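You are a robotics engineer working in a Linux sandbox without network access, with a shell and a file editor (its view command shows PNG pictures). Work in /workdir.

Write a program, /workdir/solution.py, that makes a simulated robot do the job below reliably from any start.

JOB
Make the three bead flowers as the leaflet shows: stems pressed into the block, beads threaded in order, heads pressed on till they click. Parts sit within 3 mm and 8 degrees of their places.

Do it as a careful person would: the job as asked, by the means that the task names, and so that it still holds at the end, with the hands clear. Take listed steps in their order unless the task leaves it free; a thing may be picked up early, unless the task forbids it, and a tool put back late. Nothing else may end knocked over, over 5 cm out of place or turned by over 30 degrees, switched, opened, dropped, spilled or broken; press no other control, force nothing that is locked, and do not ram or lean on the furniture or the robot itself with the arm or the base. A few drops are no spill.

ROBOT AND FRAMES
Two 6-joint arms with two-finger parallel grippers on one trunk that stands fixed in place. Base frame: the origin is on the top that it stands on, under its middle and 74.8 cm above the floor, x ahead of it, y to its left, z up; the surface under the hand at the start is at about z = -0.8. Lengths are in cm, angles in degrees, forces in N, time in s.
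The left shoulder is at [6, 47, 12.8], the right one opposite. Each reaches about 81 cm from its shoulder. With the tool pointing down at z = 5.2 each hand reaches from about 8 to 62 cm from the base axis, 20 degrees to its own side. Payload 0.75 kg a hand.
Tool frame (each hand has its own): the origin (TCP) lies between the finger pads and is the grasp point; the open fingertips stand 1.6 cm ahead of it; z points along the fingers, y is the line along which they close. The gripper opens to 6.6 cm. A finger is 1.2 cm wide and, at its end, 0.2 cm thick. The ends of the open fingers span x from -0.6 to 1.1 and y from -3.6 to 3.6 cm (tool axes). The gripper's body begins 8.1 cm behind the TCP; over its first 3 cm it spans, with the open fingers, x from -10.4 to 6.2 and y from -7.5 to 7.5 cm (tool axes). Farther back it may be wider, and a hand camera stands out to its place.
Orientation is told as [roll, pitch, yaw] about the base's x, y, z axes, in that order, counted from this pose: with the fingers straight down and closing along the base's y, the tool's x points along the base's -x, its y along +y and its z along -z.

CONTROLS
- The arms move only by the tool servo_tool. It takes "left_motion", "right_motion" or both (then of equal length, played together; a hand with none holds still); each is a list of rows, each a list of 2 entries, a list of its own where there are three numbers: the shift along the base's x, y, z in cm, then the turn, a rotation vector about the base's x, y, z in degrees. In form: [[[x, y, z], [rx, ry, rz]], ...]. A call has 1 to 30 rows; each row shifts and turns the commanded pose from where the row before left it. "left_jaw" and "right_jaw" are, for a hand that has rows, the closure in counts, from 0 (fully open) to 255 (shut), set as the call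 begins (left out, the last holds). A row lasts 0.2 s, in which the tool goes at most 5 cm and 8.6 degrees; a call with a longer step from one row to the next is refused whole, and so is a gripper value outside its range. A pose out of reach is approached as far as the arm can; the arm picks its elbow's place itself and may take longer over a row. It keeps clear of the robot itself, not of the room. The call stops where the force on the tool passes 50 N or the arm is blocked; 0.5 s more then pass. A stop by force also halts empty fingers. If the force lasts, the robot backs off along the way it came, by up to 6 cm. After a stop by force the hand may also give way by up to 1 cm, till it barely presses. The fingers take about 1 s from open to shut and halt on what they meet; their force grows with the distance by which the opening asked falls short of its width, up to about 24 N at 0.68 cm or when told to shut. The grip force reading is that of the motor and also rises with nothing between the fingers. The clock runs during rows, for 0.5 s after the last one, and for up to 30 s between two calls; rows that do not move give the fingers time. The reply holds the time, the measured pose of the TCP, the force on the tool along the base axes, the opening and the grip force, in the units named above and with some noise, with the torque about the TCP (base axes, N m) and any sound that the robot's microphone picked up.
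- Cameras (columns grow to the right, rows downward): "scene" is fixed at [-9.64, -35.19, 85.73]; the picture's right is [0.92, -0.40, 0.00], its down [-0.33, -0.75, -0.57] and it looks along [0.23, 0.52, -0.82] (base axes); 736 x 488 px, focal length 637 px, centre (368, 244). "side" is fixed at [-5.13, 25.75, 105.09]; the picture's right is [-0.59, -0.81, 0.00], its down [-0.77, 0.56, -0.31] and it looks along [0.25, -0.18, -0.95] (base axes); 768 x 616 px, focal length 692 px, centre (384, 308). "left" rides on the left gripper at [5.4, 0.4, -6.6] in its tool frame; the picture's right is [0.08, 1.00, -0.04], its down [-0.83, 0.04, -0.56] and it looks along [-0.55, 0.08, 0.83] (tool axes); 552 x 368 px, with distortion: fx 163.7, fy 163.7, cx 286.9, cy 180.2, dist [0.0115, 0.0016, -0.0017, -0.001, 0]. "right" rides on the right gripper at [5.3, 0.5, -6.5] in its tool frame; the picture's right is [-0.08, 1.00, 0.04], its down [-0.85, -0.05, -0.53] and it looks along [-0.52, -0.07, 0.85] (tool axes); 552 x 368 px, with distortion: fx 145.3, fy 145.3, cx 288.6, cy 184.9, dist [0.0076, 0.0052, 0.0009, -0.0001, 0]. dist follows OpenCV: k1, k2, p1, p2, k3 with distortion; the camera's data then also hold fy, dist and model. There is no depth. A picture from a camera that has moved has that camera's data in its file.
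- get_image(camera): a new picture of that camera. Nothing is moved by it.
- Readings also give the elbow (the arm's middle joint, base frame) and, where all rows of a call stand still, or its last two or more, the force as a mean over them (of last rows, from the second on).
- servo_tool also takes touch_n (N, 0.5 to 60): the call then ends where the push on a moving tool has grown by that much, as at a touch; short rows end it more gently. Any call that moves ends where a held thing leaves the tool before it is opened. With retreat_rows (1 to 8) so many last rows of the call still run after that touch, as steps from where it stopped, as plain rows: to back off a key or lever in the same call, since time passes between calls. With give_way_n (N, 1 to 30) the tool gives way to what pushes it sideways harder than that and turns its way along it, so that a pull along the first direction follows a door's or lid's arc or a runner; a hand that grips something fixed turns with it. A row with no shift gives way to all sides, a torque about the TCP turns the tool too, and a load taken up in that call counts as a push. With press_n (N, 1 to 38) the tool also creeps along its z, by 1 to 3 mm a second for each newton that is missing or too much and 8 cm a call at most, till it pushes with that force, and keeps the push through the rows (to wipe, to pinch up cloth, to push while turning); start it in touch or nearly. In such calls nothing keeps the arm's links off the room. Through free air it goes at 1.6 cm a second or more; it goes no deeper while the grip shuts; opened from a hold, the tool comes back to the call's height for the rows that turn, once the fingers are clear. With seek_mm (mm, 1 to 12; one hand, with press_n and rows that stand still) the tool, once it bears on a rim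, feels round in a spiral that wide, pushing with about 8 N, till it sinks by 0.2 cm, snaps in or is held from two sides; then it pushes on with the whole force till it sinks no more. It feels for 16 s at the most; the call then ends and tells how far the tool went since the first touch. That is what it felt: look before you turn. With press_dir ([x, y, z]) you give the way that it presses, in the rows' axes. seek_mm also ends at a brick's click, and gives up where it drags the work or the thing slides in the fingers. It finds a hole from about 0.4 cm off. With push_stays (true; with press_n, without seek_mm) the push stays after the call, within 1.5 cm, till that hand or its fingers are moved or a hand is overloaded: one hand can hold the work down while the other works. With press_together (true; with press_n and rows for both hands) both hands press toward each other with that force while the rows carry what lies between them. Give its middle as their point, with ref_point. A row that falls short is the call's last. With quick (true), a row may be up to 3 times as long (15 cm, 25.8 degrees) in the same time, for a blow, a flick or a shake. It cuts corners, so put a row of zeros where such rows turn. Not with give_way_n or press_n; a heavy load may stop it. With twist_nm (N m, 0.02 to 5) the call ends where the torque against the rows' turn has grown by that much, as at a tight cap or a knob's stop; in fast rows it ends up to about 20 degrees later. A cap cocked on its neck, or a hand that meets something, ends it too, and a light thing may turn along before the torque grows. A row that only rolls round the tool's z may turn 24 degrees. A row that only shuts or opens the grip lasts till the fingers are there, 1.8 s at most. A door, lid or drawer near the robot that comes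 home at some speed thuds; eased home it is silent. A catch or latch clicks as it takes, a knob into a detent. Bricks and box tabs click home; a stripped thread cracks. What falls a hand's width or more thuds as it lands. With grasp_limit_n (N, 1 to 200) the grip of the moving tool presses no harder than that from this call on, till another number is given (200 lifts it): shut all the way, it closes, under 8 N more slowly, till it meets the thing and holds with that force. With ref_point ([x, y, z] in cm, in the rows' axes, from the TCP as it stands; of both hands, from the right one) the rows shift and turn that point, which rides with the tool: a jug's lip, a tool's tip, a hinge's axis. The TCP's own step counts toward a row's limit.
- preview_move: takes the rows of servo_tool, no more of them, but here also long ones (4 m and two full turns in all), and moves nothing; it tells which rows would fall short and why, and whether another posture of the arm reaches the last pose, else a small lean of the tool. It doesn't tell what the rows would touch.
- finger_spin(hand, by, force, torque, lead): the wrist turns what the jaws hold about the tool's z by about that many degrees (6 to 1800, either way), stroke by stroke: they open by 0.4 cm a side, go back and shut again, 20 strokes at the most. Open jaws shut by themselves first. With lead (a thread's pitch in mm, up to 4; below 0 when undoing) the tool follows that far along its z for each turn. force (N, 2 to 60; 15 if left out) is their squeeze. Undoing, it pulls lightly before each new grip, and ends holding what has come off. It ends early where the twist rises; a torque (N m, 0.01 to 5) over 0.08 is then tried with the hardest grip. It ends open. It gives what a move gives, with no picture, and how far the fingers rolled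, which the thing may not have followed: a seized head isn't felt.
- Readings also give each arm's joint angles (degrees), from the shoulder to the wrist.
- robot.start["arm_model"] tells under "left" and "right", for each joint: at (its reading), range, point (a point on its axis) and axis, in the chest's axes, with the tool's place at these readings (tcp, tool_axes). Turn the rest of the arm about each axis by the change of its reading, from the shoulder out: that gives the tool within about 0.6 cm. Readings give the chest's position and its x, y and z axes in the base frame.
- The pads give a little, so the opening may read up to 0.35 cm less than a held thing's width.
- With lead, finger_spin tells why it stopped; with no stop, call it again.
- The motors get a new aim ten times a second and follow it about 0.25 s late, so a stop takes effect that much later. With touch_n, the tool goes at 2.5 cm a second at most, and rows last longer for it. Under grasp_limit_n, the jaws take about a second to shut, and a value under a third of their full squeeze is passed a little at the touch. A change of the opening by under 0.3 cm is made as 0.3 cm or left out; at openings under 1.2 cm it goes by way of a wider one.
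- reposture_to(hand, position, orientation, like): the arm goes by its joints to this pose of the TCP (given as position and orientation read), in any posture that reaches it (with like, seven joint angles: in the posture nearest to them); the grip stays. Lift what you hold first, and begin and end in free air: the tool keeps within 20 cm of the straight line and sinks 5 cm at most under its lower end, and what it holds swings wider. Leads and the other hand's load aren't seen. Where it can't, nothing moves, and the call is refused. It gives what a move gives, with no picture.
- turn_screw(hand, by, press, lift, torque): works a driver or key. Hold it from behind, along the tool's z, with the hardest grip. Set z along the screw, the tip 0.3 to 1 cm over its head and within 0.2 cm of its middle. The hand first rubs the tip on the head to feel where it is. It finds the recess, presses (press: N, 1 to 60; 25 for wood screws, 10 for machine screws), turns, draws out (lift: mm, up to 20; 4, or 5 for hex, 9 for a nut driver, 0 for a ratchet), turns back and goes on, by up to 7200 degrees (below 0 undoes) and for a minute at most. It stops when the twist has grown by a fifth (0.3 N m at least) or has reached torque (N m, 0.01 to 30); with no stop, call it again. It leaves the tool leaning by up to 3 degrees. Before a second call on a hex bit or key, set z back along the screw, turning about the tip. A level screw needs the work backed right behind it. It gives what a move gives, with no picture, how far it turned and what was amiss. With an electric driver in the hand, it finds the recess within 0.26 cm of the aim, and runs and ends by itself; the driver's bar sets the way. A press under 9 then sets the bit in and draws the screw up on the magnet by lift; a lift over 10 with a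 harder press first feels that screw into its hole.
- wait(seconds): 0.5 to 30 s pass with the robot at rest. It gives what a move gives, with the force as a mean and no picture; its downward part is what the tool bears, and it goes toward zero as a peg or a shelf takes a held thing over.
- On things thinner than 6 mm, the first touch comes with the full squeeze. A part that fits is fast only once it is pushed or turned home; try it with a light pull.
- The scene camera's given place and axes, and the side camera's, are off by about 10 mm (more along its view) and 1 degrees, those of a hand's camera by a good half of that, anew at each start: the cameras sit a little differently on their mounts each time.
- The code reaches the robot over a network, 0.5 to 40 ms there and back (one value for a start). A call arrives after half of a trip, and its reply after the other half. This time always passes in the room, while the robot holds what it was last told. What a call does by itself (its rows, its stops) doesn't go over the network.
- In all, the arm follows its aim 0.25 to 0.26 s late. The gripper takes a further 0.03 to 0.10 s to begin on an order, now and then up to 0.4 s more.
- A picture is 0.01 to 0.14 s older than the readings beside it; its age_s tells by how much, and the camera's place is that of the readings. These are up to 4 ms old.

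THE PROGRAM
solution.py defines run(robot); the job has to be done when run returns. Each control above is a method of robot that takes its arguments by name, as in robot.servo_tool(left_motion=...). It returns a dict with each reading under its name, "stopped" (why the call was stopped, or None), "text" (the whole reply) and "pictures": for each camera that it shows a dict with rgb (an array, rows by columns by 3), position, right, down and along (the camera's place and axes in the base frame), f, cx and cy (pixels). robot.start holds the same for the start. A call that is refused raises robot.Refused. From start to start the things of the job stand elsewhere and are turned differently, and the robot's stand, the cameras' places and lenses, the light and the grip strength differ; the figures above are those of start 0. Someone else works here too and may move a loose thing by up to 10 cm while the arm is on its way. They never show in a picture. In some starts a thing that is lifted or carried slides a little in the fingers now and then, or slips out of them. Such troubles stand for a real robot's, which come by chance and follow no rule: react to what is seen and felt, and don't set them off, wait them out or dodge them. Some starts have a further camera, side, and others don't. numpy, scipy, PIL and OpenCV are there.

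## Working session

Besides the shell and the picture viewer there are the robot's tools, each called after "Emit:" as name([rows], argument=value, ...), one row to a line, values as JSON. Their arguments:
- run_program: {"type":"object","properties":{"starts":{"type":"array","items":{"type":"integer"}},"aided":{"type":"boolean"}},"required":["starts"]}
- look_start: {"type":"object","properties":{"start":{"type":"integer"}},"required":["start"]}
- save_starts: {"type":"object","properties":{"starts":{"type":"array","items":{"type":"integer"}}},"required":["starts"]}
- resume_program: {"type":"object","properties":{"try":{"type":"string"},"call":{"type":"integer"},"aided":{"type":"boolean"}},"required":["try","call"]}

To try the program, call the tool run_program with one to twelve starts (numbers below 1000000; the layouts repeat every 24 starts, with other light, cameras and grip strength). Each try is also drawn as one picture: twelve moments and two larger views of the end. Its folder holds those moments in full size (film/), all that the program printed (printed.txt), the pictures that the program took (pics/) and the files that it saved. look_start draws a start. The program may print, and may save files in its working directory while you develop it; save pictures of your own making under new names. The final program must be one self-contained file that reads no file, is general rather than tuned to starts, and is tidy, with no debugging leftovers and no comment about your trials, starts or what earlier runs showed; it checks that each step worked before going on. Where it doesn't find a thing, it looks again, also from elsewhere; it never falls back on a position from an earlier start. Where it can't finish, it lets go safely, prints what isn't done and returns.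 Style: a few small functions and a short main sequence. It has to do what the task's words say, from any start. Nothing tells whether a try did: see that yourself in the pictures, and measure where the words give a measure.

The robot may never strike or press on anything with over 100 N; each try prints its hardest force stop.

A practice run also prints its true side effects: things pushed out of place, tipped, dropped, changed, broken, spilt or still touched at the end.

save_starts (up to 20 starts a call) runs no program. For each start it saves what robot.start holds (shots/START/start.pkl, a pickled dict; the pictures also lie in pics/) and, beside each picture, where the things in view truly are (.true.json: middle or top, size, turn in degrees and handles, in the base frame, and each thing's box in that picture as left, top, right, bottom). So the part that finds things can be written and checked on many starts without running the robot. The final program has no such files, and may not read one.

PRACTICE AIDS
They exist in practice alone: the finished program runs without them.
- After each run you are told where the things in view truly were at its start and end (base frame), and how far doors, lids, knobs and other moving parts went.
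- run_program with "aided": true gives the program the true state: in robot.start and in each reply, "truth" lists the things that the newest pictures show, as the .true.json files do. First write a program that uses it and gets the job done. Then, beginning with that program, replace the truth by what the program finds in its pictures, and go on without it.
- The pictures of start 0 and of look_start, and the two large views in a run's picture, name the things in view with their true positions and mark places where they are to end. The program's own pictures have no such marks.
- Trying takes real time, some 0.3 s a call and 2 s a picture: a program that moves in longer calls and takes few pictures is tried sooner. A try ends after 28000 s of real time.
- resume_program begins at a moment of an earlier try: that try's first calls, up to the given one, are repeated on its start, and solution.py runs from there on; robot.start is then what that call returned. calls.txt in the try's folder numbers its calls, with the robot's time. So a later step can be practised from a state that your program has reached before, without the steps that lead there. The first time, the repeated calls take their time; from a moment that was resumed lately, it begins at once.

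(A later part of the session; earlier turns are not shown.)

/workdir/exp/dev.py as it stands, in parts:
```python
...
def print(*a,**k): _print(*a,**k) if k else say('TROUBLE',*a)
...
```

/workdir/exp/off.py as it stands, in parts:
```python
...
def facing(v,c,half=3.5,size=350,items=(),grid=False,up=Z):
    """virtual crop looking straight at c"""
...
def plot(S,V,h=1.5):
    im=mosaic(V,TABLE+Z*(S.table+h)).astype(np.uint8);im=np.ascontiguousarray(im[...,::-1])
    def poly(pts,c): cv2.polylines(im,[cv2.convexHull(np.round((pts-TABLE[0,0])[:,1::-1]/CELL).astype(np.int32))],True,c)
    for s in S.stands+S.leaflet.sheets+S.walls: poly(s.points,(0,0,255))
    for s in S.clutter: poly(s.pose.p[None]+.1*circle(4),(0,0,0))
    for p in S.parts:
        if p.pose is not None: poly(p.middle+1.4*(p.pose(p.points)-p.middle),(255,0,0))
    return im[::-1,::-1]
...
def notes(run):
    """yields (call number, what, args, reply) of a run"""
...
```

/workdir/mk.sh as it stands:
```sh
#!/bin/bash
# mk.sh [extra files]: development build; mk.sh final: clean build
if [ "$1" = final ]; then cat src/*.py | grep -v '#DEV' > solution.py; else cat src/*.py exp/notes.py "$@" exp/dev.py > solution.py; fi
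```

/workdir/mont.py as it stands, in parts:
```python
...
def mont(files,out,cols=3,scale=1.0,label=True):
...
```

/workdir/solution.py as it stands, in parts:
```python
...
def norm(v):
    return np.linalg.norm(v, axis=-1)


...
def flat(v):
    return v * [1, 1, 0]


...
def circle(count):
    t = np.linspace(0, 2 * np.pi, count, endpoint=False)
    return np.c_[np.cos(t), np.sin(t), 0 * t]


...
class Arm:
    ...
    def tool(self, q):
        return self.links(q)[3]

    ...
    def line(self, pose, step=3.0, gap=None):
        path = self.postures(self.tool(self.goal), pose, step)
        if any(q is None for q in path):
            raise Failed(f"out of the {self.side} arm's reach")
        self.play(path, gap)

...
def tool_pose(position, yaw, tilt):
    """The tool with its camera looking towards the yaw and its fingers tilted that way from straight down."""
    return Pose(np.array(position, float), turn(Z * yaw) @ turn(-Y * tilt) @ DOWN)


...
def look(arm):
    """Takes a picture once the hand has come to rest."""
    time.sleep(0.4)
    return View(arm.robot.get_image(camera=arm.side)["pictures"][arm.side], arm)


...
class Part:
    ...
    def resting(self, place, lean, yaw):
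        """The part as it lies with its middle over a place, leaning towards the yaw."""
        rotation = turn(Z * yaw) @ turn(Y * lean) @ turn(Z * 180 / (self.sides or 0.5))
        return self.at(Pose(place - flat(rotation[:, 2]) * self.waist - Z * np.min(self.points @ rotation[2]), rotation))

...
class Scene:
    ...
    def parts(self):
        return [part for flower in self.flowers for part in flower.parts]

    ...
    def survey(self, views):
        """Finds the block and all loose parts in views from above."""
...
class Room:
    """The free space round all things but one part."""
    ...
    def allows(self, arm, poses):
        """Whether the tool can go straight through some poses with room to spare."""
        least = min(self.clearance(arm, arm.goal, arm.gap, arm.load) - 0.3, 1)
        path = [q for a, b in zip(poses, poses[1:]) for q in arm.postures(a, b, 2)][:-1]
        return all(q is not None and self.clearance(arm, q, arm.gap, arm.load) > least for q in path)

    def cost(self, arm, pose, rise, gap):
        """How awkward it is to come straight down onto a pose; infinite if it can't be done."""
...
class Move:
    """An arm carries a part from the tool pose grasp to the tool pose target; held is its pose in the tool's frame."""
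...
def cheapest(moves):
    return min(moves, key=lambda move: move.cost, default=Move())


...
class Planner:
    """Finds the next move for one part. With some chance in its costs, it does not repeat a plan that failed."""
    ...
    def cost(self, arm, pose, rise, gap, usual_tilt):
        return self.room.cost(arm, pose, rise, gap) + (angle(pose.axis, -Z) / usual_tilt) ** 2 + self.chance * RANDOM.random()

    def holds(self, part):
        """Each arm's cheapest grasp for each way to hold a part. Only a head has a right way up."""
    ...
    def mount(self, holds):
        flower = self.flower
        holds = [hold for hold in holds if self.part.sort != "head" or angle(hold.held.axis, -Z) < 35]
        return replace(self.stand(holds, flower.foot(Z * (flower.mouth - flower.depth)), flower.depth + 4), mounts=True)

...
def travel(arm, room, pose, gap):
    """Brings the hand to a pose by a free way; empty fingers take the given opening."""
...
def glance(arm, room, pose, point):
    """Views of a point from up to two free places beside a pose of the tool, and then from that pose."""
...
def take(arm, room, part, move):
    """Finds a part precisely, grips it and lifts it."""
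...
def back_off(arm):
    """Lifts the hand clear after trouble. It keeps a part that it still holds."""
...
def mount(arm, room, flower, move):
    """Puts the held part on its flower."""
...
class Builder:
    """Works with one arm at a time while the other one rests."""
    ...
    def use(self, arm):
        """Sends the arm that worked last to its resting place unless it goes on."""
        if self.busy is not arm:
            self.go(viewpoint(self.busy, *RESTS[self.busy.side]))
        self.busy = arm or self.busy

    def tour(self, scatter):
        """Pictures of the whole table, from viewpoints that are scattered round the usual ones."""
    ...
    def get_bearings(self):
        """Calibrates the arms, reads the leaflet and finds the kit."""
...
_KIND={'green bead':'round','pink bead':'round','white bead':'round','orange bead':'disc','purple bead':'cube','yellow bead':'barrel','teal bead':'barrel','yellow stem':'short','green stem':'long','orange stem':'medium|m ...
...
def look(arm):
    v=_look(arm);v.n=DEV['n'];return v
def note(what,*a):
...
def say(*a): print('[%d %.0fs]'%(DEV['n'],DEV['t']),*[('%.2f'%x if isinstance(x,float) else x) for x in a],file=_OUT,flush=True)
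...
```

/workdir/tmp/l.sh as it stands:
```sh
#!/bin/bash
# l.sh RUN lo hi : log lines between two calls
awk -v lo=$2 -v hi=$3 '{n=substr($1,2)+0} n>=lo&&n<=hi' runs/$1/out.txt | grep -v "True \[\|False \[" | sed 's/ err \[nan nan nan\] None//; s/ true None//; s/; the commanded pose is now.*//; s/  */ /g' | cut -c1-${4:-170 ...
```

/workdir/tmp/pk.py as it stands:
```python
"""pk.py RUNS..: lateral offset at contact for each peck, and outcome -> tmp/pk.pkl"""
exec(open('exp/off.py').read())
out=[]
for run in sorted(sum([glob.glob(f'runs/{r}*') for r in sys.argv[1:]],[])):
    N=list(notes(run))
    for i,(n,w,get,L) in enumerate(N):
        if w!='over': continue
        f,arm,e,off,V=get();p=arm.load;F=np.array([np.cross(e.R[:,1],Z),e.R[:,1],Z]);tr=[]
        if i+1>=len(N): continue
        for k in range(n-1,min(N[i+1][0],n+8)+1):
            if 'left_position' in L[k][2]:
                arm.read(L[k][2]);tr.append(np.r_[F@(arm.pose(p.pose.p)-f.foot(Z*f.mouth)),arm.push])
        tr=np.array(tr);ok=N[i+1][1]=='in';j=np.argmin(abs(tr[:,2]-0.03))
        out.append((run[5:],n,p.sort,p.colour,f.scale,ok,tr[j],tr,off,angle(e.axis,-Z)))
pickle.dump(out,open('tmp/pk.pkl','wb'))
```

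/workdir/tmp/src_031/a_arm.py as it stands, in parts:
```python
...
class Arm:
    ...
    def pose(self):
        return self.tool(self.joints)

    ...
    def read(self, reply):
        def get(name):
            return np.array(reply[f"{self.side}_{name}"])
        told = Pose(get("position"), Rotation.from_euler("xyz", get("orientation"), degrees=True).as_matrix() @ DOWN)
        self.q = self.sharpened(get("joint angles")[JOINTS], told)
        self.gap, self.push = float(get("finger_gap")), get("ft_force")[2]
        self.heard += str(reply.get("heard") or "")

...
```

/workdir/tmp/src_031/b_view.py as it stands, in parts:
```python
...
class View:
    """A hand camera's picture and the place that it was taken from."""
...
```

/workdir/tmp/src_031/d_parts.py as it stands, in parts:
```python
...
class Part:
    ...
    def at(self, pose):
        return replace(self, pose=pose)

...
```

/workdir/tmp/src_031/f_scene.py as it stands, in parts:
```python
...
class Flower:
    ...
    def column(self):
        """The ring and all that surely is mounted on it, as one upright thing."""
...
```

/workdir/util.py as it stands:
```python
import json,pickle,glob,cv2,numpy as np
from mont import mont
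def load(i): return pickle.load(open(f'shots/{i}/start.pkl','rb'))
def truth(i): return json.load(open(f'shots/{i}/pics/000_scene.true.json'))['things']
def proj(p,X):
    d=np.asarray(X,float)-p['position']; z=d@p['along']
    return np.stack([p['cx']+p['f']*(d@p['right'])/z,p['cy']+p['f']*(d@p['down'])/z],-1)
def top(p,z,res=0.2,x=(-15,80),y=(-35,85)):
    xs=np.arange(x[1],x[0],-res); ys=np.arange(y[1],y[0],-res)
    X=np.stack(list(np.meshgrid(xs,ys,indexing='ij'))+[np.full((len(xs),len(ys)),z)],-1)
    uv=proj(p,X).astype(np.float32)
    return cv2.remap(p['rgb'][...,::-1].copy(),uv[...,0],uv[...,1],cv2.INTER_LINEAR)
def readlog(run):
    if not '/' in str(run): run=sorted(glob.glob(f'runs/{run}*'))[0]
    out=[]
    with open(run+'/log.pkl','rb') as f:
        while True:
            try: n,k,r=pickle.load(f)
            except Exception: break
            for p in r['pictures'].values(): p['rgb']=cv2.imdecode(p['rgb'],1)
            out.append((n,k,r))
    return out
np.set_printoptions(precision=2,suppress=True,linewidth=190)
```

```bash
cd /workdir && export OMP_NUM_THREADS=1 OPENBLAS_NUM_THREADS=1; tmp/l.sh 031_start103 490 530 | head -16; cat > tmp/r.py <<'EOF'
"""r.py RUN lo hi: raw readings"""
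exec(open('exp/off.py').read())
for n,w,get,L in notes(sys.argv[1]):
    if w=='scene': A={a.side:a for a in get()[0].arms};break
for k in range(int(sys.argv[2]),int(sys.argv[3])+1):
    nm,kw,r=L[k]
    if nm=='servo_tool':
        s='left' if 'left_motion' in kw else 'right';a=A[s];a.read(r);print(k,r['time'],s[0],len(kw[s+'_motion']),a.pose.p.round(2),r[s+'_ft_force'],a.gap,r[s+'_grasp_force'],r.get('heard') or '',(r['stopped'] or '')[:20])
EOF
python tmp/r.py 031_start101 900 904; echo; python tmp/r.py 031_start107 686 692; tmp/l.sh 031_start107 686 770; cat > tmp/d.py <<'EOF'
exec(open('exp/off.py').read())
ims=[]
for run,lo,hi in (('031_start101',913,958),('031_start107',599,639)):
    for n,w,get,L in notes(run):
        if w in('scene','move') and n<lo: B=get()[0]
    A={a.side:a for a in B.arms};V=[]
    for nm,k,r in L[lo:hi+1]:
        if nm=='get_image': p=r['pictures'][k['camera']];V.append(View(dict(p,rgb=cv2.imdecode(p['rgb'],1)),A[k['camera']]))
        elif 'left_position' in r: [a.read(r) for a in A.values()]
    ims.append(cv2.resize(plot(B.scene,V)[60:290,40:340],None,fx=2.2,fy=2.2))
mont(ims,'tmp/a.png',2)
EOF
python tmp/d.py
```

```text
[497 552s] hold 3 mid [ 0.02 -0.02 0.01] turn [-0.4 0.5 0.1] cert 0.96
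[497 552s] column [-0. 0.01 -0. ] lean [-0.1 -0.1] share 0.96 [1. 1.] err
[503 556s] OVER (-0.1, 0) col [ 0.03 -0.01] miss [0.14 0.14 0.36]
[510 561s] probe 0.25/-1 0.01/1 -0.35/1 -0.57/-0 -0.82/0 -1.10/0 -1.37/0
[511 562s] in [ 0.13 -0.1 0.48] push 1.90 gap 0.44
[513 564s] MOVE orange stem left shift 2.37 PRESS -> [39.53 3.4 14.06] 10
[520 570s] column [ 0.01 -0.03 -0.11] lean [-0. -0.] share 0.92 [1. 0.9]
[520 570s] sits 3 moved [ 0.08 -0.05 0.01] lean 0.49 cert 0.75
[528 578s] press 6 7.50 [-0.03 -0.01 0.23]
[529 578s] press 11 12.40 [-0.14 0.19 0.21]
[530 579s] press 16 17.60 [-0.17 0.24 0.2 ]
900 867.0 l 3 [35.31 38.98  3.37] [0.8, -1.2, 2.2] 3.28 33.0  
901 868.7 l 6 [35.13 38.96  9.25] [0.2, -0.7, -2.9] 3.28 32.9  
902 870.7 l 6 [26.29 21.32 22.58] [-1.1, 0.3, -2.5] 0.0 24.4  stopped in row 6 (le
903 871.8 l 3 [26.27 21.27 22.73] [0.7, -0.4, -0.5] 1.0 0.1  
904 873.4 l 5 [26.24 21.29 29.21] [-2.5, 2.9, -2.8] 1.0 0.1  

687 694.7 r 4 [ 29.94 -45.06  25.  ] [4.0, 0.9, 1.3] 6.58 0.0  
688 697.9 l 13 [12.54 14.76  7.34] [-1.4, -0.3, 1.9] 2.15 32.7  
690 700.1 l 3 [12.67 14.8   2.93] [-0.2, -2.6, 0.3] 0.0 25.5  stopped in row 3 (le
691 701.2 l 3 [12.63 14.76  2.98] [-0.2, 0.1, -3.3] 1.0 0.0  
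692 702.8 l 5 [12.65 14.55  9.26] [0.4, 0.4, -2.9] 1.0 0.1  
[686 679s] block 0.33
[686 679s] SCENE scale 1.03 table -0.72 missing ['green bead'] lying ['red head'] [4, 1, 4]
[686 679s] MOVE green bead left shift 3.00 [29.91 44.98 26.14] 0 -> [12.48 14.87 1.25] -3
[689 698s] hold 1 mid [-0. -0.01 0.24] turn [-0.1 0.1 -0. ] cert 0.54
[690 700s] !! ['stopped: stopped in row 3 (left hand): the held thing left the tool
[690 700s] TROUBLE Trouble with the green bead: stopped in row 3 (left hand): the held thing left the tool
[736 756s] block 0.32
[736 756s] SCENE scale 1.03 table -0.72 missing [] lying ['red head'] [4, 1, 4]
[736 756s] MOVE green bead left mount 5.09 [32.29 2.85 1.55] 10 -> [30.58 23.29 13.74] 10
[745 772s] see 3 moved [ 0.02 -0.01 -0.05] lean 0.08 cert 0.65
[751 778s] grip miss [0.94 0.57 3.81] gap 0.00 2.46 push 41.80
[751 778s] TROUBLE Trouble with the green bead: the fingers have no good hold of the green bead
```

View /workdir/tmp/a.png

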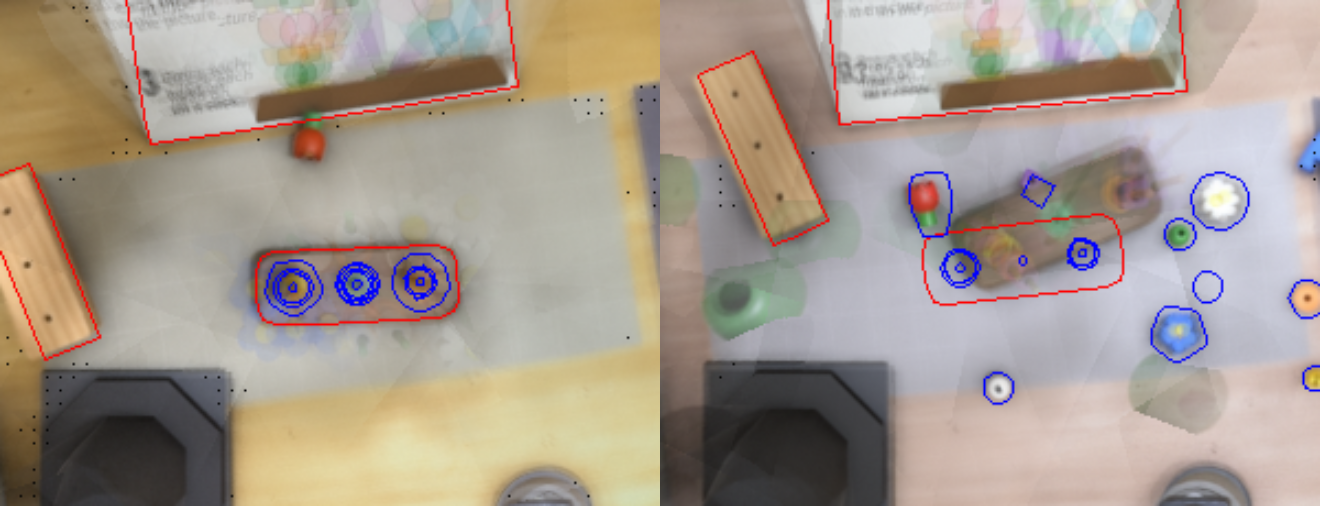

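```bash
cd /workdir && export OMP_NUM_THREADS=1 OPENBLAS_NUM_THREADS=1; python tmp/r.py 031_start107 586 598; echo; python tmp/r.py 031_start102 302 312; echo; tmp/l.sh 031_start104 333 361;  tmp/l.sh 031_start119 225 382 | grep -v "hold\|OVER"; cat > tmp/i.py <<'EOF'
"""i.py RUN n n n: whole pictures (nearest get_image at or after n)"""
exec(open('exp/off.py').read())
ims=[]
for a in sys.argv[1:]:
    if '_' in a: L=next(notes(a))[3];continue
    k=int(a)
    while L[k][0]!='get_image': k+=1
    im=cv2.imdecode(L[k][2]['pictures'][L[k][1]['camera']]['rgb'],1)[...,::-1].copy();im=cv2.resize(im,None,fx=.64,fy=.64,interpolation=cv2.INTER_AREA);cv2.putText(im,str(k),(2,14),0,.5,(0,0,255));ims.append(im)
mont(ims,'tmp/a.png',4)
EOF
python tmp/i.py 031_start107 591 593 595 597 031_start102 305 307 309 311
```

```text
586 561.2 l 1 [30.02 13.41 15.  ] [-0.2, -0.6, 2.0] 2.16 32.9  
587 562.0 l 1 [30.02 13.34 14.79] [0.2, -1.0, 2.9] 2.16 32.8  
588 562.7 l 1 [30.03 13.36 14.43] [0.1, -1.1, 1.6] 2.16 33.0  
589 563.4 l 1 [30.06 13.29 14.23] [0.7, -0.7, 3.7] 2.16 32.9  
590 564.2 l 1 [30.12 13.24 14.2 ] [1.7, -2.3, 9.6] 2.16 32.5  
592 566.0 l 4 [29.79 13.49 18.26] [0.2, 0.0, -6.3] 2.15 33.1  
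593 567.1 l 3 [36.1  12.53 19.15] [-4.7, 4.7, -1.8] 2.15 33.0  
595 568.7 l 3 [29.5  10.11 18.98] [3.4, -5.2, 1.4] 2.15 32.7  
597 570.0 l 2 [30.21 13.68 18.89] [3.1, -5.6, 1.0] 2.15 32.7  

302 306.6 l 1 [36.19 13.95 11.52] [1.1, -0.4, 2.0] 2.84 21.4  
303 307.3 l 1 [36.15 13.98 11.25] [0.9, 0.3, 2.4] 2.84 21.5  
304 308.0 l 1 [36.19 13.94 11.1 ] [2.1, -0.8, 6.7] 2.84 20.6  
306 309.7 l 4 [35.99 14.08 15.16] [0.8, -1.2, -8.1] 2.84 21.3  
307 310.7 l 2 [41.55 11.91 15.93] [-6.6, 6.3, -6.7] 2.84 21.0  
309 312.2 l 3 [34.99 10.59 16.04] [4.3, -6.2, 0.6] 2.84 21.4  
311 313.6 l 2 [36.34 13.91 16.04] [5.7, -5.6, 1.0] 2.84 21.0  

[340 335s] sits 3 moved [-0.07 -0.03 -0.04] lean 0.52 cert 0.87
[340 335s] MOVE teal bead left mount 1.80 [43.23 11.38 1.81] 0 -> [18.91 22.27 9.92] 0
[347 341s] see 3 moved [-0.01 -0.06 -0.11] lean 0.12 cert 0.79
[353 347s] grip miss [ 0.06 -0.08 0.04] gap 1.86 2.11 push 3.80
[361 354s] hold 3 mid [-0.05 -0.05 0.03] turn [ 0.9 0. -0. ] cert 0.62
[361 354s] column [0.04 0.34 0.01] lean [ 0.1 -0.1] share 0.18 [0.2 0.2 0.2]
[361 354s] TROUBLE Trouble with the teal bead: the block is no longer where it was
[226 251s] grip miss [ 0. 0.03 -0.05] gap 2.13 2.38 push 2.60
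[234 260s] put [ 0.02 0.11 -0.01] push 4.40 gap 2.13
[236 263s] MOVE green bead left mount 1.71 [23.14 -0.17 1.94] 0 -> [38.99 22.35 9.45] 0
[245 276s] see 3 moved [-0.16 0.27 -0.17] lean 0.90 cert 0.90
[251 282s] grip miss [-0.03 0.04 -0.02] gap 2.13 2.38 push 1.80
[260 290s] column [-0.08 -0.54 -0. ] lean [0.1 0.1] share 0.13 [0.1 0.1 0.2]
[260 290s] TROUBLE Trouble with the green bead: the block is no longer where it was
[305 345s] block 0.89
[305 345s] SCENE scale 0.99 table -0.23 missing ['green bead'] lying ['red head'] [1, 1, 1]
[305 345s] MOVE green bead left shift 2.77 [29.97 45.1 25.94] 0 -> [20.27 16.41 1.89] 0
[313 376s] put [-0. 0.02 -0.17] push 6.60 gap 2.13
[315 379s] MOVE green bead left mount 1.74 [20.1 16.24 1.94] 0 -> [40.32 34.32 9.38] 0
[322 385s] see 3 moved [-0.11 -0.02 -0.07] lean 0.06 cert 0.90
[328 391s] grip miss [-0.03 -0.11 -0.13] gap 2.13 2.38 push 1.90
[338 400s] column [-0.13 -0.01 0.06] lean [-0. -0.2] share 0.90 [0.9 0.9 0.9]
[350 410s] probe -0.11/-1 -0.42/-0 -0.82/-1 -1.07/-1 -1.34/-2 -1.73/-1
[351 411s] in [-0.04 0.02 -0.08] push 2.30 gap 2.13
[359 417s] sits 3 moved [-0.05 0.02 0.05] lean 0.20 cert 0.76
[359 417s] MOVE orange bead left mount 7.30 [58.86 34.12 1.66] -30 -> [41.07 34.35 10.01] -30
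[367 427s] see 3 moved [-0.07 -0.04 0.23] lean 0.01 cert 0.88
[373 433s] grip miss [-0.02 -0.09 -0.12] gap 2.66 2.98 push 3.00
[382 442s] column [-0.04 -0.01 0. ] lean [-0. 0.] share 0.37 [0.6 0. 0. 0. ]
[382 442s] TROUBLE Trouble with the orange bead: the block is no longer where it was
```

View /workdir/tmp/a.png

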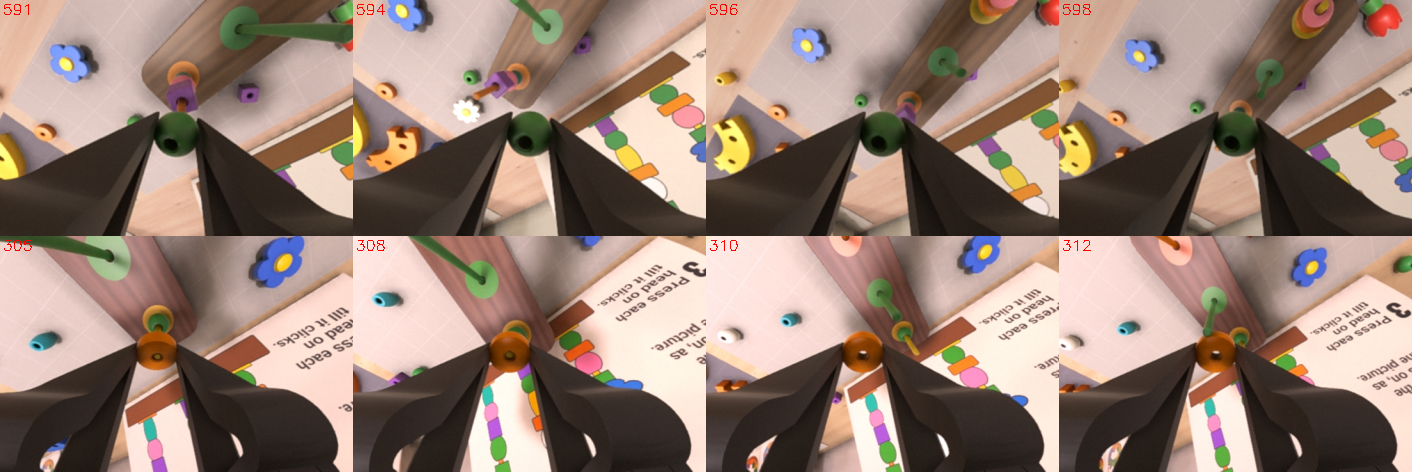

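```bash
cd /workdir && export OMP_NUM_THREADS=1 OPENBLAS_NUM_THREADS=1; python tmp/pk.py 028 029 030 031; cat > tmp/b2.py <<'EOF'
exec(open('exp/off.py').read())
o=pickle.load(open('tmp/pk.pkl','rb'));ims=[]
B=[r for r in o if r[2]!='stem' and not r[5]]
print('stems',np.sort([-r[7][-1][2] for r in o if r[2]=='stem' and not r[5]])[-6:].round(2));print('others',np.sort([-r[7][-1][2] for r in B]).round(2))
for r in B:
    if r[7][-1][2]<-.3:
        print(r[0],r[1],r[3],' '.join('(%.2f %.2f %.2f %.0f)'%tuple(t) for t in r[7][1:]))
        for n,w,get,L in notes(r[0]):
            if w=='blocked' and n>r[1]:
                a=get();f,arm,V=a[0],a[1],a[-1];p=arm.load.at(arm.pose*arm.load.pose);c=f.column().at(f.foot)
                im=facing(V[0],p.middle,2.0,230,[(c.pose,c.pieces[-1])]+[(p.pose,q) for q in p.pieces]);im=np.clip(255*(im/255.)**.6,0,255).astype(np.uint8)
                cv2.putText(im,'%s:%d %.2f'%(r[0][-3:],r[1],r[7][-1][2]),(2,12),0,.45,(0,0,0),1);ims.append(im);break
mont(ims,'tmp/a.png',6)
EOF
python tmp/b2.py
```

```text
stems [0.25 0.26 0.26 0.28 0.3  0.31]
others [-0.21 -0.1  -0.1  -0.09  0.02  0.03  0.03  0.03  0.04  0.05  0.06  0.1   0.18  0.21  0.22  0.22  0.25  0.33  0.34  0.37  0.39  0.4   0.43  0.46  0.51  0.56  0.62  0.76  0.97  1.09  1.15
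  1.21]
029_start85 678 white (-0.06 0.14 -0.15 4) (0.00 0.13 -0.37 2) (0.14 0.15 -0.43 9)
029_start85 695 white (0.10 -0.17 -0.07 3) (0.24 -0.17 -0.23 6) (0.25 -0.19 -0.39 10)
029_start85 712 white (-0.10 -0.01 -0.04 3) (0.03 -0.05 -0.24 6) (0.13 -0.05 -0.33 9)
029_start85 729 white (-0.12 0.13 -0.10 2) (0.04 0.09 -0.26 6) (0.05 0.08 -0.34 10)
030_start109 450 purple (-0.07 0.09 -0.20 2) (0.02 0.14 -0.34 5) (0.08 0.24 -0.40 10)
030_start90 1271 red (0.01 -0.01 -0.37 2) (0.03 -0.04 -0.55 4) (0.10 -0.03 -0.56 10)
030_start92 326 pink (-0.01 0.01 0.03 2) (-0.04 0.08 -0.32 2) (0.02 0.05 -0.53 2) (0.01 0.08 -0.82 2) (0.02 0.07 -1.08 4) (0.03 0.05 -1.15 10)
031_start102 298 orange (0.10 -0.10 0.17 2) (0.05 -0.11 -0.10 3) (0.19 -0.09 -0.21 5) (0.07 -0.08 -0.79 2) (0.02 -0.10 -1.06 2) (0.09 -0.08 -1.21 7)
031_start102 475 teal (-0.11 -0.15 -0.11 2) (0.01 -0.14 -0.26 5) (0.02 -0.14 -0.51 8)
031_start102 619 purple (-0.00 -0.05 -0.01 2) (-0.11 -0.07 -0.45 3) (0.01 -0.06 -0.46 8)
031_start102 636 purple (-0.17 -0.01 -0.06 2) (-0.16 0.01 -0.33 2) (-0.04 0.02 -0.37 6) (0.01 0.04 -0.37 11)
031_start102 654 purple (-0.09 -0.04 -0.10 2) (-0.04 -0.08 -0.42 3) (0.04 -0.06 -0.60 5) (0.13 -0.04 -0.62 10)
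031_start106 705 green (-0.08 -0.05 -0.08 2) (-0.03 -0.06 -0.32 3) (-0.08 -0.05 -0.64 2) (-0.08 -0.02 -0.93 3) (0.03 -0.00 -1.09 7)
031_start107 521 green (0.04 -0.10 -0.04 3) (0.02 -0.12 -0.47 2) (0.00 -0.12 -0.74 2) (0.13 -0.13 -0.76 8)
031_start107 585 green (-0.07 -0.11 -0.17 2) (-0.01 -0.16 -0.39 3) (-0.02 -0.13 -0.74 2) (0.05 -0.15 -0.94 4) (0.14 -0.14 -0.97 10)
```

View /workdir/tmp/a.png

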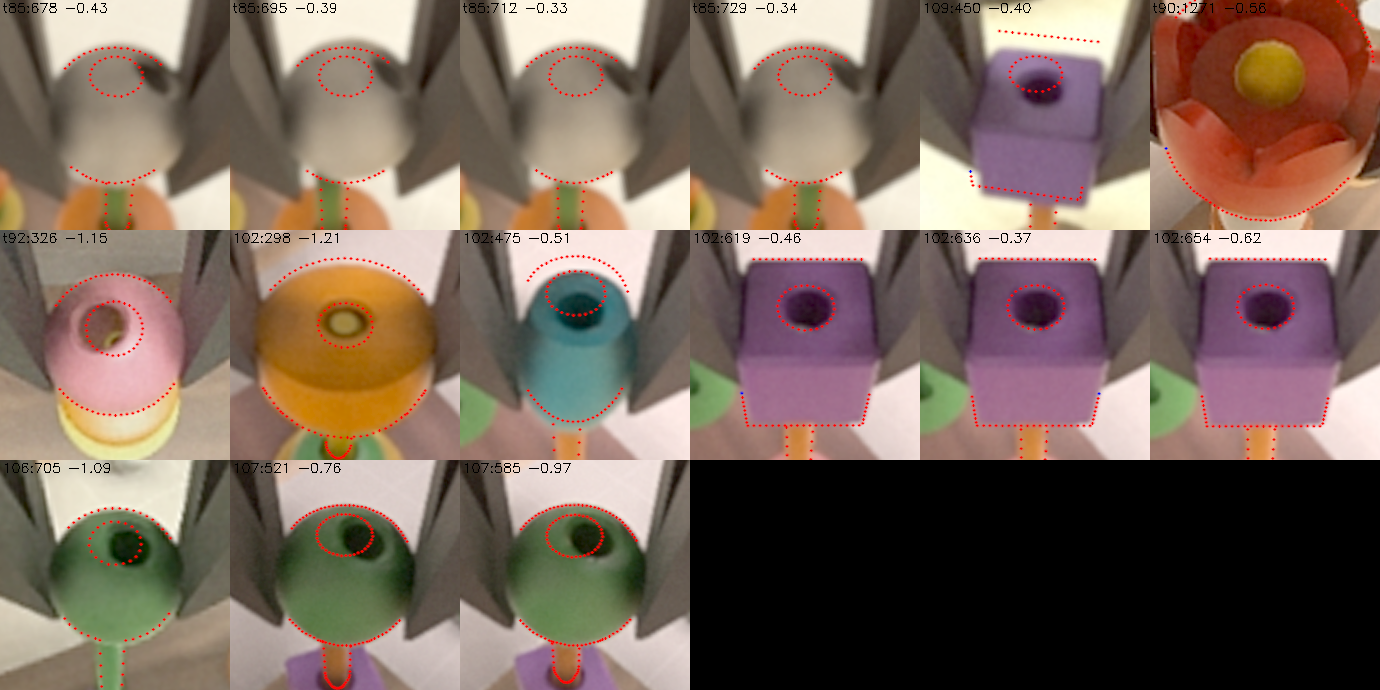

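```bash
cd /workdir && export OMP_NUM_THREADS=1 OPENBLAS_NUM_THREADS=1
python tmp/r.py 031_start103 172 181 | cut -c1-70; tmp/l.sh 031_start103 531 540 | head -7;  python tmp/r.py 031_start103 531 535 | cut -c1-70; grep -B1 -A1 snap runs/031_start103/out.txt | grep press | cut -c1-60 | tr '\n' ';' | sed 's/  */ /g'; echo; tmp/l.sh 031_start119 930 1175 | grep -v "hold\|OVER" | head -20; grep "^\[427" runs/031_start119/out.txt | grep orange;  tmp/l.sh 031_start118 46 72 | grep "MOVE\|put"; tmp/l.sh 031_start118 702 900 200 | grep "MOVE\|!!\|SCENE"
```

```text
172 185.6 l 1 [39.65  3.04 13.81] [4.8, -6.8, 5.0] 0.0 25.3  
173 186.6 l 2 [39.45  3.35 13.78] [-5.4, 5.5, 2.3] 0.0 24.6  
174 187.5 l 2 [39.4   3.36 13.77] [-1.5, -0.1, 11.4] 0.0 25.2  
175 188.4 l 2 [39.4   3.38 13.77] [1.7, -3.7, 18.1] 0.0 24.6  
176 189.3 l 2 [39.35  3.44 13.78] [-1.8, 0.8, 16.4] 0.0 25.0  
177 190.2 l 2 [39.34  3.44 13.77] [2.3, -3.6, 22.3] 0.0 24.6  
178 191.2 l 2 [39.33  3.43 13.77] [0.6, -1.5, 25.4] 0.0 24.8  
179 192.1 l 2 [39.33  3.42 13.77] [-1.0, 1.1, 27.1] 0.0 24.8  
180 193.0 l 2 [39.31  3.42 13.77] [0.5, -1.8, 34.1] 0.0 25.2  
181 194.1 l 3 [39.44  3.23 13.82] [-0.1, 1.4, -1.3] 0.0 25.3  
[531 580s] press 21 22.60 [-0.17 0.34 0.21]
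[532 581s] !! ['heard: snap']
[532 581s] press 26 25.10 [-0.16 0.28 0.11]
[534 583s] MOVE green stem left mount 1.93 [54.67 34.8 11.46] 0 -> [33.26 4.61 12.07] 1
531 580.3 l 2 [39.38  3.7  13.75] [1.0, -1.2, 22.6] 0.0 22.5  
532 581.2 l 2 [39.39  3.64 13.66] [2.6, -5.2, 25.1] 0.0 23.7 snap 
533 582.1 l 2 [39.49  3.41 13.66] [0.8, -1.5, -0.8] 0.0 23.1  
534 583.0 l 2 [39.4   3.6  17.56] [-2.6, 3.6, -2.2] 0.0 23.2  
535 585.6 l 9 [54.77 34.94 21.1 ] [1.6, -0.3, -2.7] 2.31 0.0  
[118 138s] press 16 20.60 [-0.09 -0.02 0.13];[119 139s] press 21 22.30 [-0.09 0.06 0.03];[531 580s] press 21 22.60 [-0.17 0.34 0.21];[532 581s] press 26 25.10 [-0.16 0.28 0.11];[591 634s] press 21 20.50 [-0.01 0.12 0.24];[592 635s] press 26 26.80 [0.04 0.08 0.13];[1144 1144s] press 6 4.90 [ 0.01 -0.22 0.14];[1145 1146s] press 11 12.90 [ 0.03 -0.14 0.02];[1181 1187s] press 6 8.00 [0.09 0.08 0.17];[1182 1188s] press 11 13.20 [0.06 0.05 0.09];[1242 1251s] press 11 12.60 [-0.07 0.16 0.19];[1243 1252s] press 16 15.20 [-0.07 0.22 0.1 ];
[931 1002s] sits 3 moved [-0.05 0.02 0.1 ] lean 0.29 cert 0.89
[931 1002s] MOVE white bead left mount 1.77 [24.87 45.57 2.01] 0 -> [39.11 27.58 14.08] 0
[938 1009s] see 3 moved [-0.05 0.07 -0.14] lean 0.05 cert 0.84
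[944 1015s] grip miss [ 0.02 0.08 -0.13] gap 2.13 2.38 push 3.60
[952 1022s] column [-0.11 0.05 0.12] lean [-0.2 -0.5] share 0.75 [0.8 0.1 0. 1. 0.4]
[964 1032s] probe -0.06/2 -0.37/1 -0.68/0 -0.88/1 -1.21/0 -1.51/0
[965 1033s] in [-0.02 0.04 0.12] push 1.50 gap 2.13
[973 1040s] sits 3 moved [ 0.07 -0.05 -0.03] lean 0.54 cert 0.89
[973 1040s] MOVE blue head left mount 5.47 [42.08 -5.61 2.53] 20 -> [40.05 34.55 11.34] 20
[980 1046s] see 3 moved [ 0.16 -0.27 -0.31] lean 0.03 cert 0.79
[986 1052s] grip miss [-0. 0.02 -0.11] gap 4.17 4.26 push 1.50
[988 1056s] !! ['stopped: stopped in row 4 (left hand): the held thing left the tool
[988 1056s] TROUBLE Trouble with the blue head: stopped in row 4 (left hand): the held thing left the tool
[1034 1114s] block 0.73
[1034 1114s] SCENE scale 0.99 table -0.23 missing ['blue head'] lying ['red head'] [4, 6, 5]
[1034 1114s] TROUBLE Trouble with the blue head: the blue head is not in sight
[1079 1197s] block 0.73
[1079 1197s] SCENE scale 0.99 table -0.23 missing ['blue head'] lying ['red head'] [4, 6, 5]
[1079 1197s] TROUBLE Trouble with the blue head: the blue head is not in sight
[1126 1282s] block 0.74
[427 496s]    orange bead True [28.74 39.4  -0.23] 0.92 0.91
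[427 496s]    orange bead True [ 20.73 -20.85   0.47] 0.31 0.47
[427 496s]    orange bead True [ 33.48 -26.18   0.75] 0.38 0.43
[427 496s]    orange bead True [ 30.65 -25.38  -0.41] 0.31 0.26
[427 496s]    orange bead True [18.46  7.13  0.59] 0.44 0.24
[427 496s]    orange bead True [22.56 36.6   0.04] 0.51 0.21
[427 496s]    orange bead False [ 31.44 -23.05   1.09] 0.45 0.72
[427 496s]    orange bead False [ 30.58 -25.57   0.89] 0.41 0.61
[427 496s]    orange bead False [ 21.35 -16.33   0.61] 0.32 0.58
[427 496s]    orange bead False [ 36.77 -32.58   0.78] 0.34 0.39
[427 496s]    orange bead False [ 33.68 -32.49   2.08] 0.49 0.36
[427 496s]    orange bead False [ 33.43 -27.7    1.29] 0.36 0.26
[427 496s]    orange bead True [39.15 52.86  1.1 ] 0.49 0.26
[427 496s]    orange bead True [44.36 50.1   1.42] 0.46 0.20
[427 496s]    orange bead True [48.77 46.99  2.68] 0.44 0.18
[427 496s]    orange bead True [40.73 37.    3.14] 0.36 0.15
[427 496s]    orange bead False [42.54 35.52  4.36] 0.46 0.32
[427 496s]    orange bead False [41.51 27.83  4.85] 0.43 0.31
[427 496s] SCENE scale 0.99 table -0.23 missing ['orange bead'] lying ['red head'] [2, 1, 1]
[427 496s] MOVE orange bead left shift 4.58 [29.72 44.94 25.56] 0 -> [14.02 18.44  1.51] -31
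[46 53s] MOVE red head left shift 13.20 [36.32 18.71 2.22] -20 -> [39.93 43.86 3.49] 58
[70 111s] put [0. 0.02 0.04] push 5.30 gap 3.22
[72 114s] MOVE yellow stem left mount 1.53 [24.37 61.8 8.2 ] 0 -> [28.87 32.7 8.64] 0
[702 674s] MOVE green bead left mount 10.97 [16.88 37.17 2.08] 20 -> [29.02 25.98 14.13] 20
[708 683s] !! ["left hand out of reach, approached as far as the arm can: row 1 (row 1: the arm would meet the robot's body; short by 0.5 cm and 0.0 degrees)"]
[752 740s] SCENE scale 0.99 table -0.18 missing ['red head'] lying [] [4, 4, 5]
[752 740s] MOVE green bead left mount 13.45 [16.85 37.18 2.07] 20 -> [29. 25.9 14.13] 20
[754 770s] !! ["left hand out of reach, approached as far as the arm can: row 24 (row 24: the arm would meet the robot's body; short by 1.0 cm and 8.0 degrees)"]
[798 829s] SCENE scale 0.99 table -0.18 missing [] lying [] [4, 4, 5]
[798 829s] MOVE green bead left mount 12.60 [16.88 37.15 2.12] 20 -> [29.09 25.97 14.13] 20
[800 858s] !! ["left hand out of reach, approached as far as the arm can: row 24 (row 24: the arm would meet the robot's body; short by 0.7 cm and 6.0 degrees)"]
[846 918s] SCENE scale 0.99 table -0.18 missing ['red head'] lying [] [4, 4, 5]
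[846 918s] MOVE green bead left mount 12.98 [16.91 37.15 2.12] 20 -> [29.01 25.91 14.14] 20
[848 945s] !! ["left hand out of reach, approached as far as the arm can: row 24 (row 24: the arm would meet the robot's body; short by 0.8 cm and 7.0 degrees)"]
[894 1003s] SCENE scale 0.99 table -0.18 missing ['white head'] lying [] [4, 4, 5]
[894 1003s] MOVE green bead left mount 15.24 [17.08 37.09 2.08] 30 -> [28.94 26.14 14.07] 30
[896 1040s] !! ["left hand out of reach, approached as far as the arm can: row 25 (row 25: the arm would meet the robot's body; short by 0.5 cm and 5.0 degrees)"]
```

```bash
cd /workdir && export OMP_NUM_THREADS=1 OPENBLAS_NUM_THREADS=1
cp solution.py tmp/solution_031.py
cat > exp/e_drop.py <<'EOF'


def run(robot):
    import re
    B=Builder(robot);B.get_bearings();S=B.scene;rng=np.random.default_rng(int(abs(S.block.p[0])*1000))
    for batch in (rng.permutation(18).reshape(2,9)):
        lost=[]
        for part in [S.parts[i] for i in batch]:
            try:
                if part.pose is None: continue
                pl=Planner(S,B.arms,part);m=pl.holds(part)[0]
                if m.cost>20: continue
                B.part=part;B.use(m.arm);arm=m.arm;take(arm,pl.room,part,m)
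                a=arm.pose;end=flat(pl.flower.foot.p)+Z*max(a.p[2],17);end=a.p+(end-a.p)*min(1,25/norm(end-a.p));t=rng.uniform(0,.5)
                arm.line(a+t*(end-a.p));p=arm.pose.p;gap=arm.gap+1;arm.load=None;lost.append(part)
                arm.line(a+(t+.4)*(end-a.p),4,gap);say('DROP',part,p)
            except (Failed,robot.Refused) as e:
                say('skip',part,e);B.busy.load=None;back_off(B.busy)
        note('mark')
        V=B.tour(3);robot.get_image(camera='scene');T=DEV['truth']
        try: S.survey(V)
        except Failed as e: say(e)
        note('scene',B)
        for t in T[1:]:
            part=next(p for p in S.parts if re.search(_KIND[str(p)],t['name']))
            if not 15<t['tilt']<(165 if part.sort=='bead' else 181): continue
            c=np.array(t['centre'])+(S.block.p-Z*1.6-T[0]['centre']);part=part.resting(c-Z,0,0)
            try:
                room=Room(S,B.arms)
                m=cheapest(Move(room.cost(arm,g,2,4)+(tilt/18)**2,arm,grasp=g) for arm in B.arms for yaw in range(0,360,45) for tilt in (-30,0,30) for g in [tool_pose(c+6*Z,yaw,tilt)])
                if m.cost>30: say('far',t);continue
                B.use(m.arm);arm=m.arm;travel(arm,room,m.grasp,4);V=glance(arm,room,m.grasp,c)
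                over=m.grasp+flat(c-m.grasp(arm.mount.p))
                for way in circle(5):
                    g=over+9*way
                    if room.allows(arm,[arm.tool(arm.goal),g,m.grasp]): arm.line(g);V.append(look(arm))
                arm.line(m.grasp);note('fallen',part,V,t);say('FALLEN',len(V),t['name'],t['centre'],t['tilt'],t['yaw'])
            except (Failed,robot.Refused) as e: say('skip',e);back_off(B.busy)
    B.use(None)
EOF
./mk.sh exp/e_drop.py
```

```text
(no output)
```

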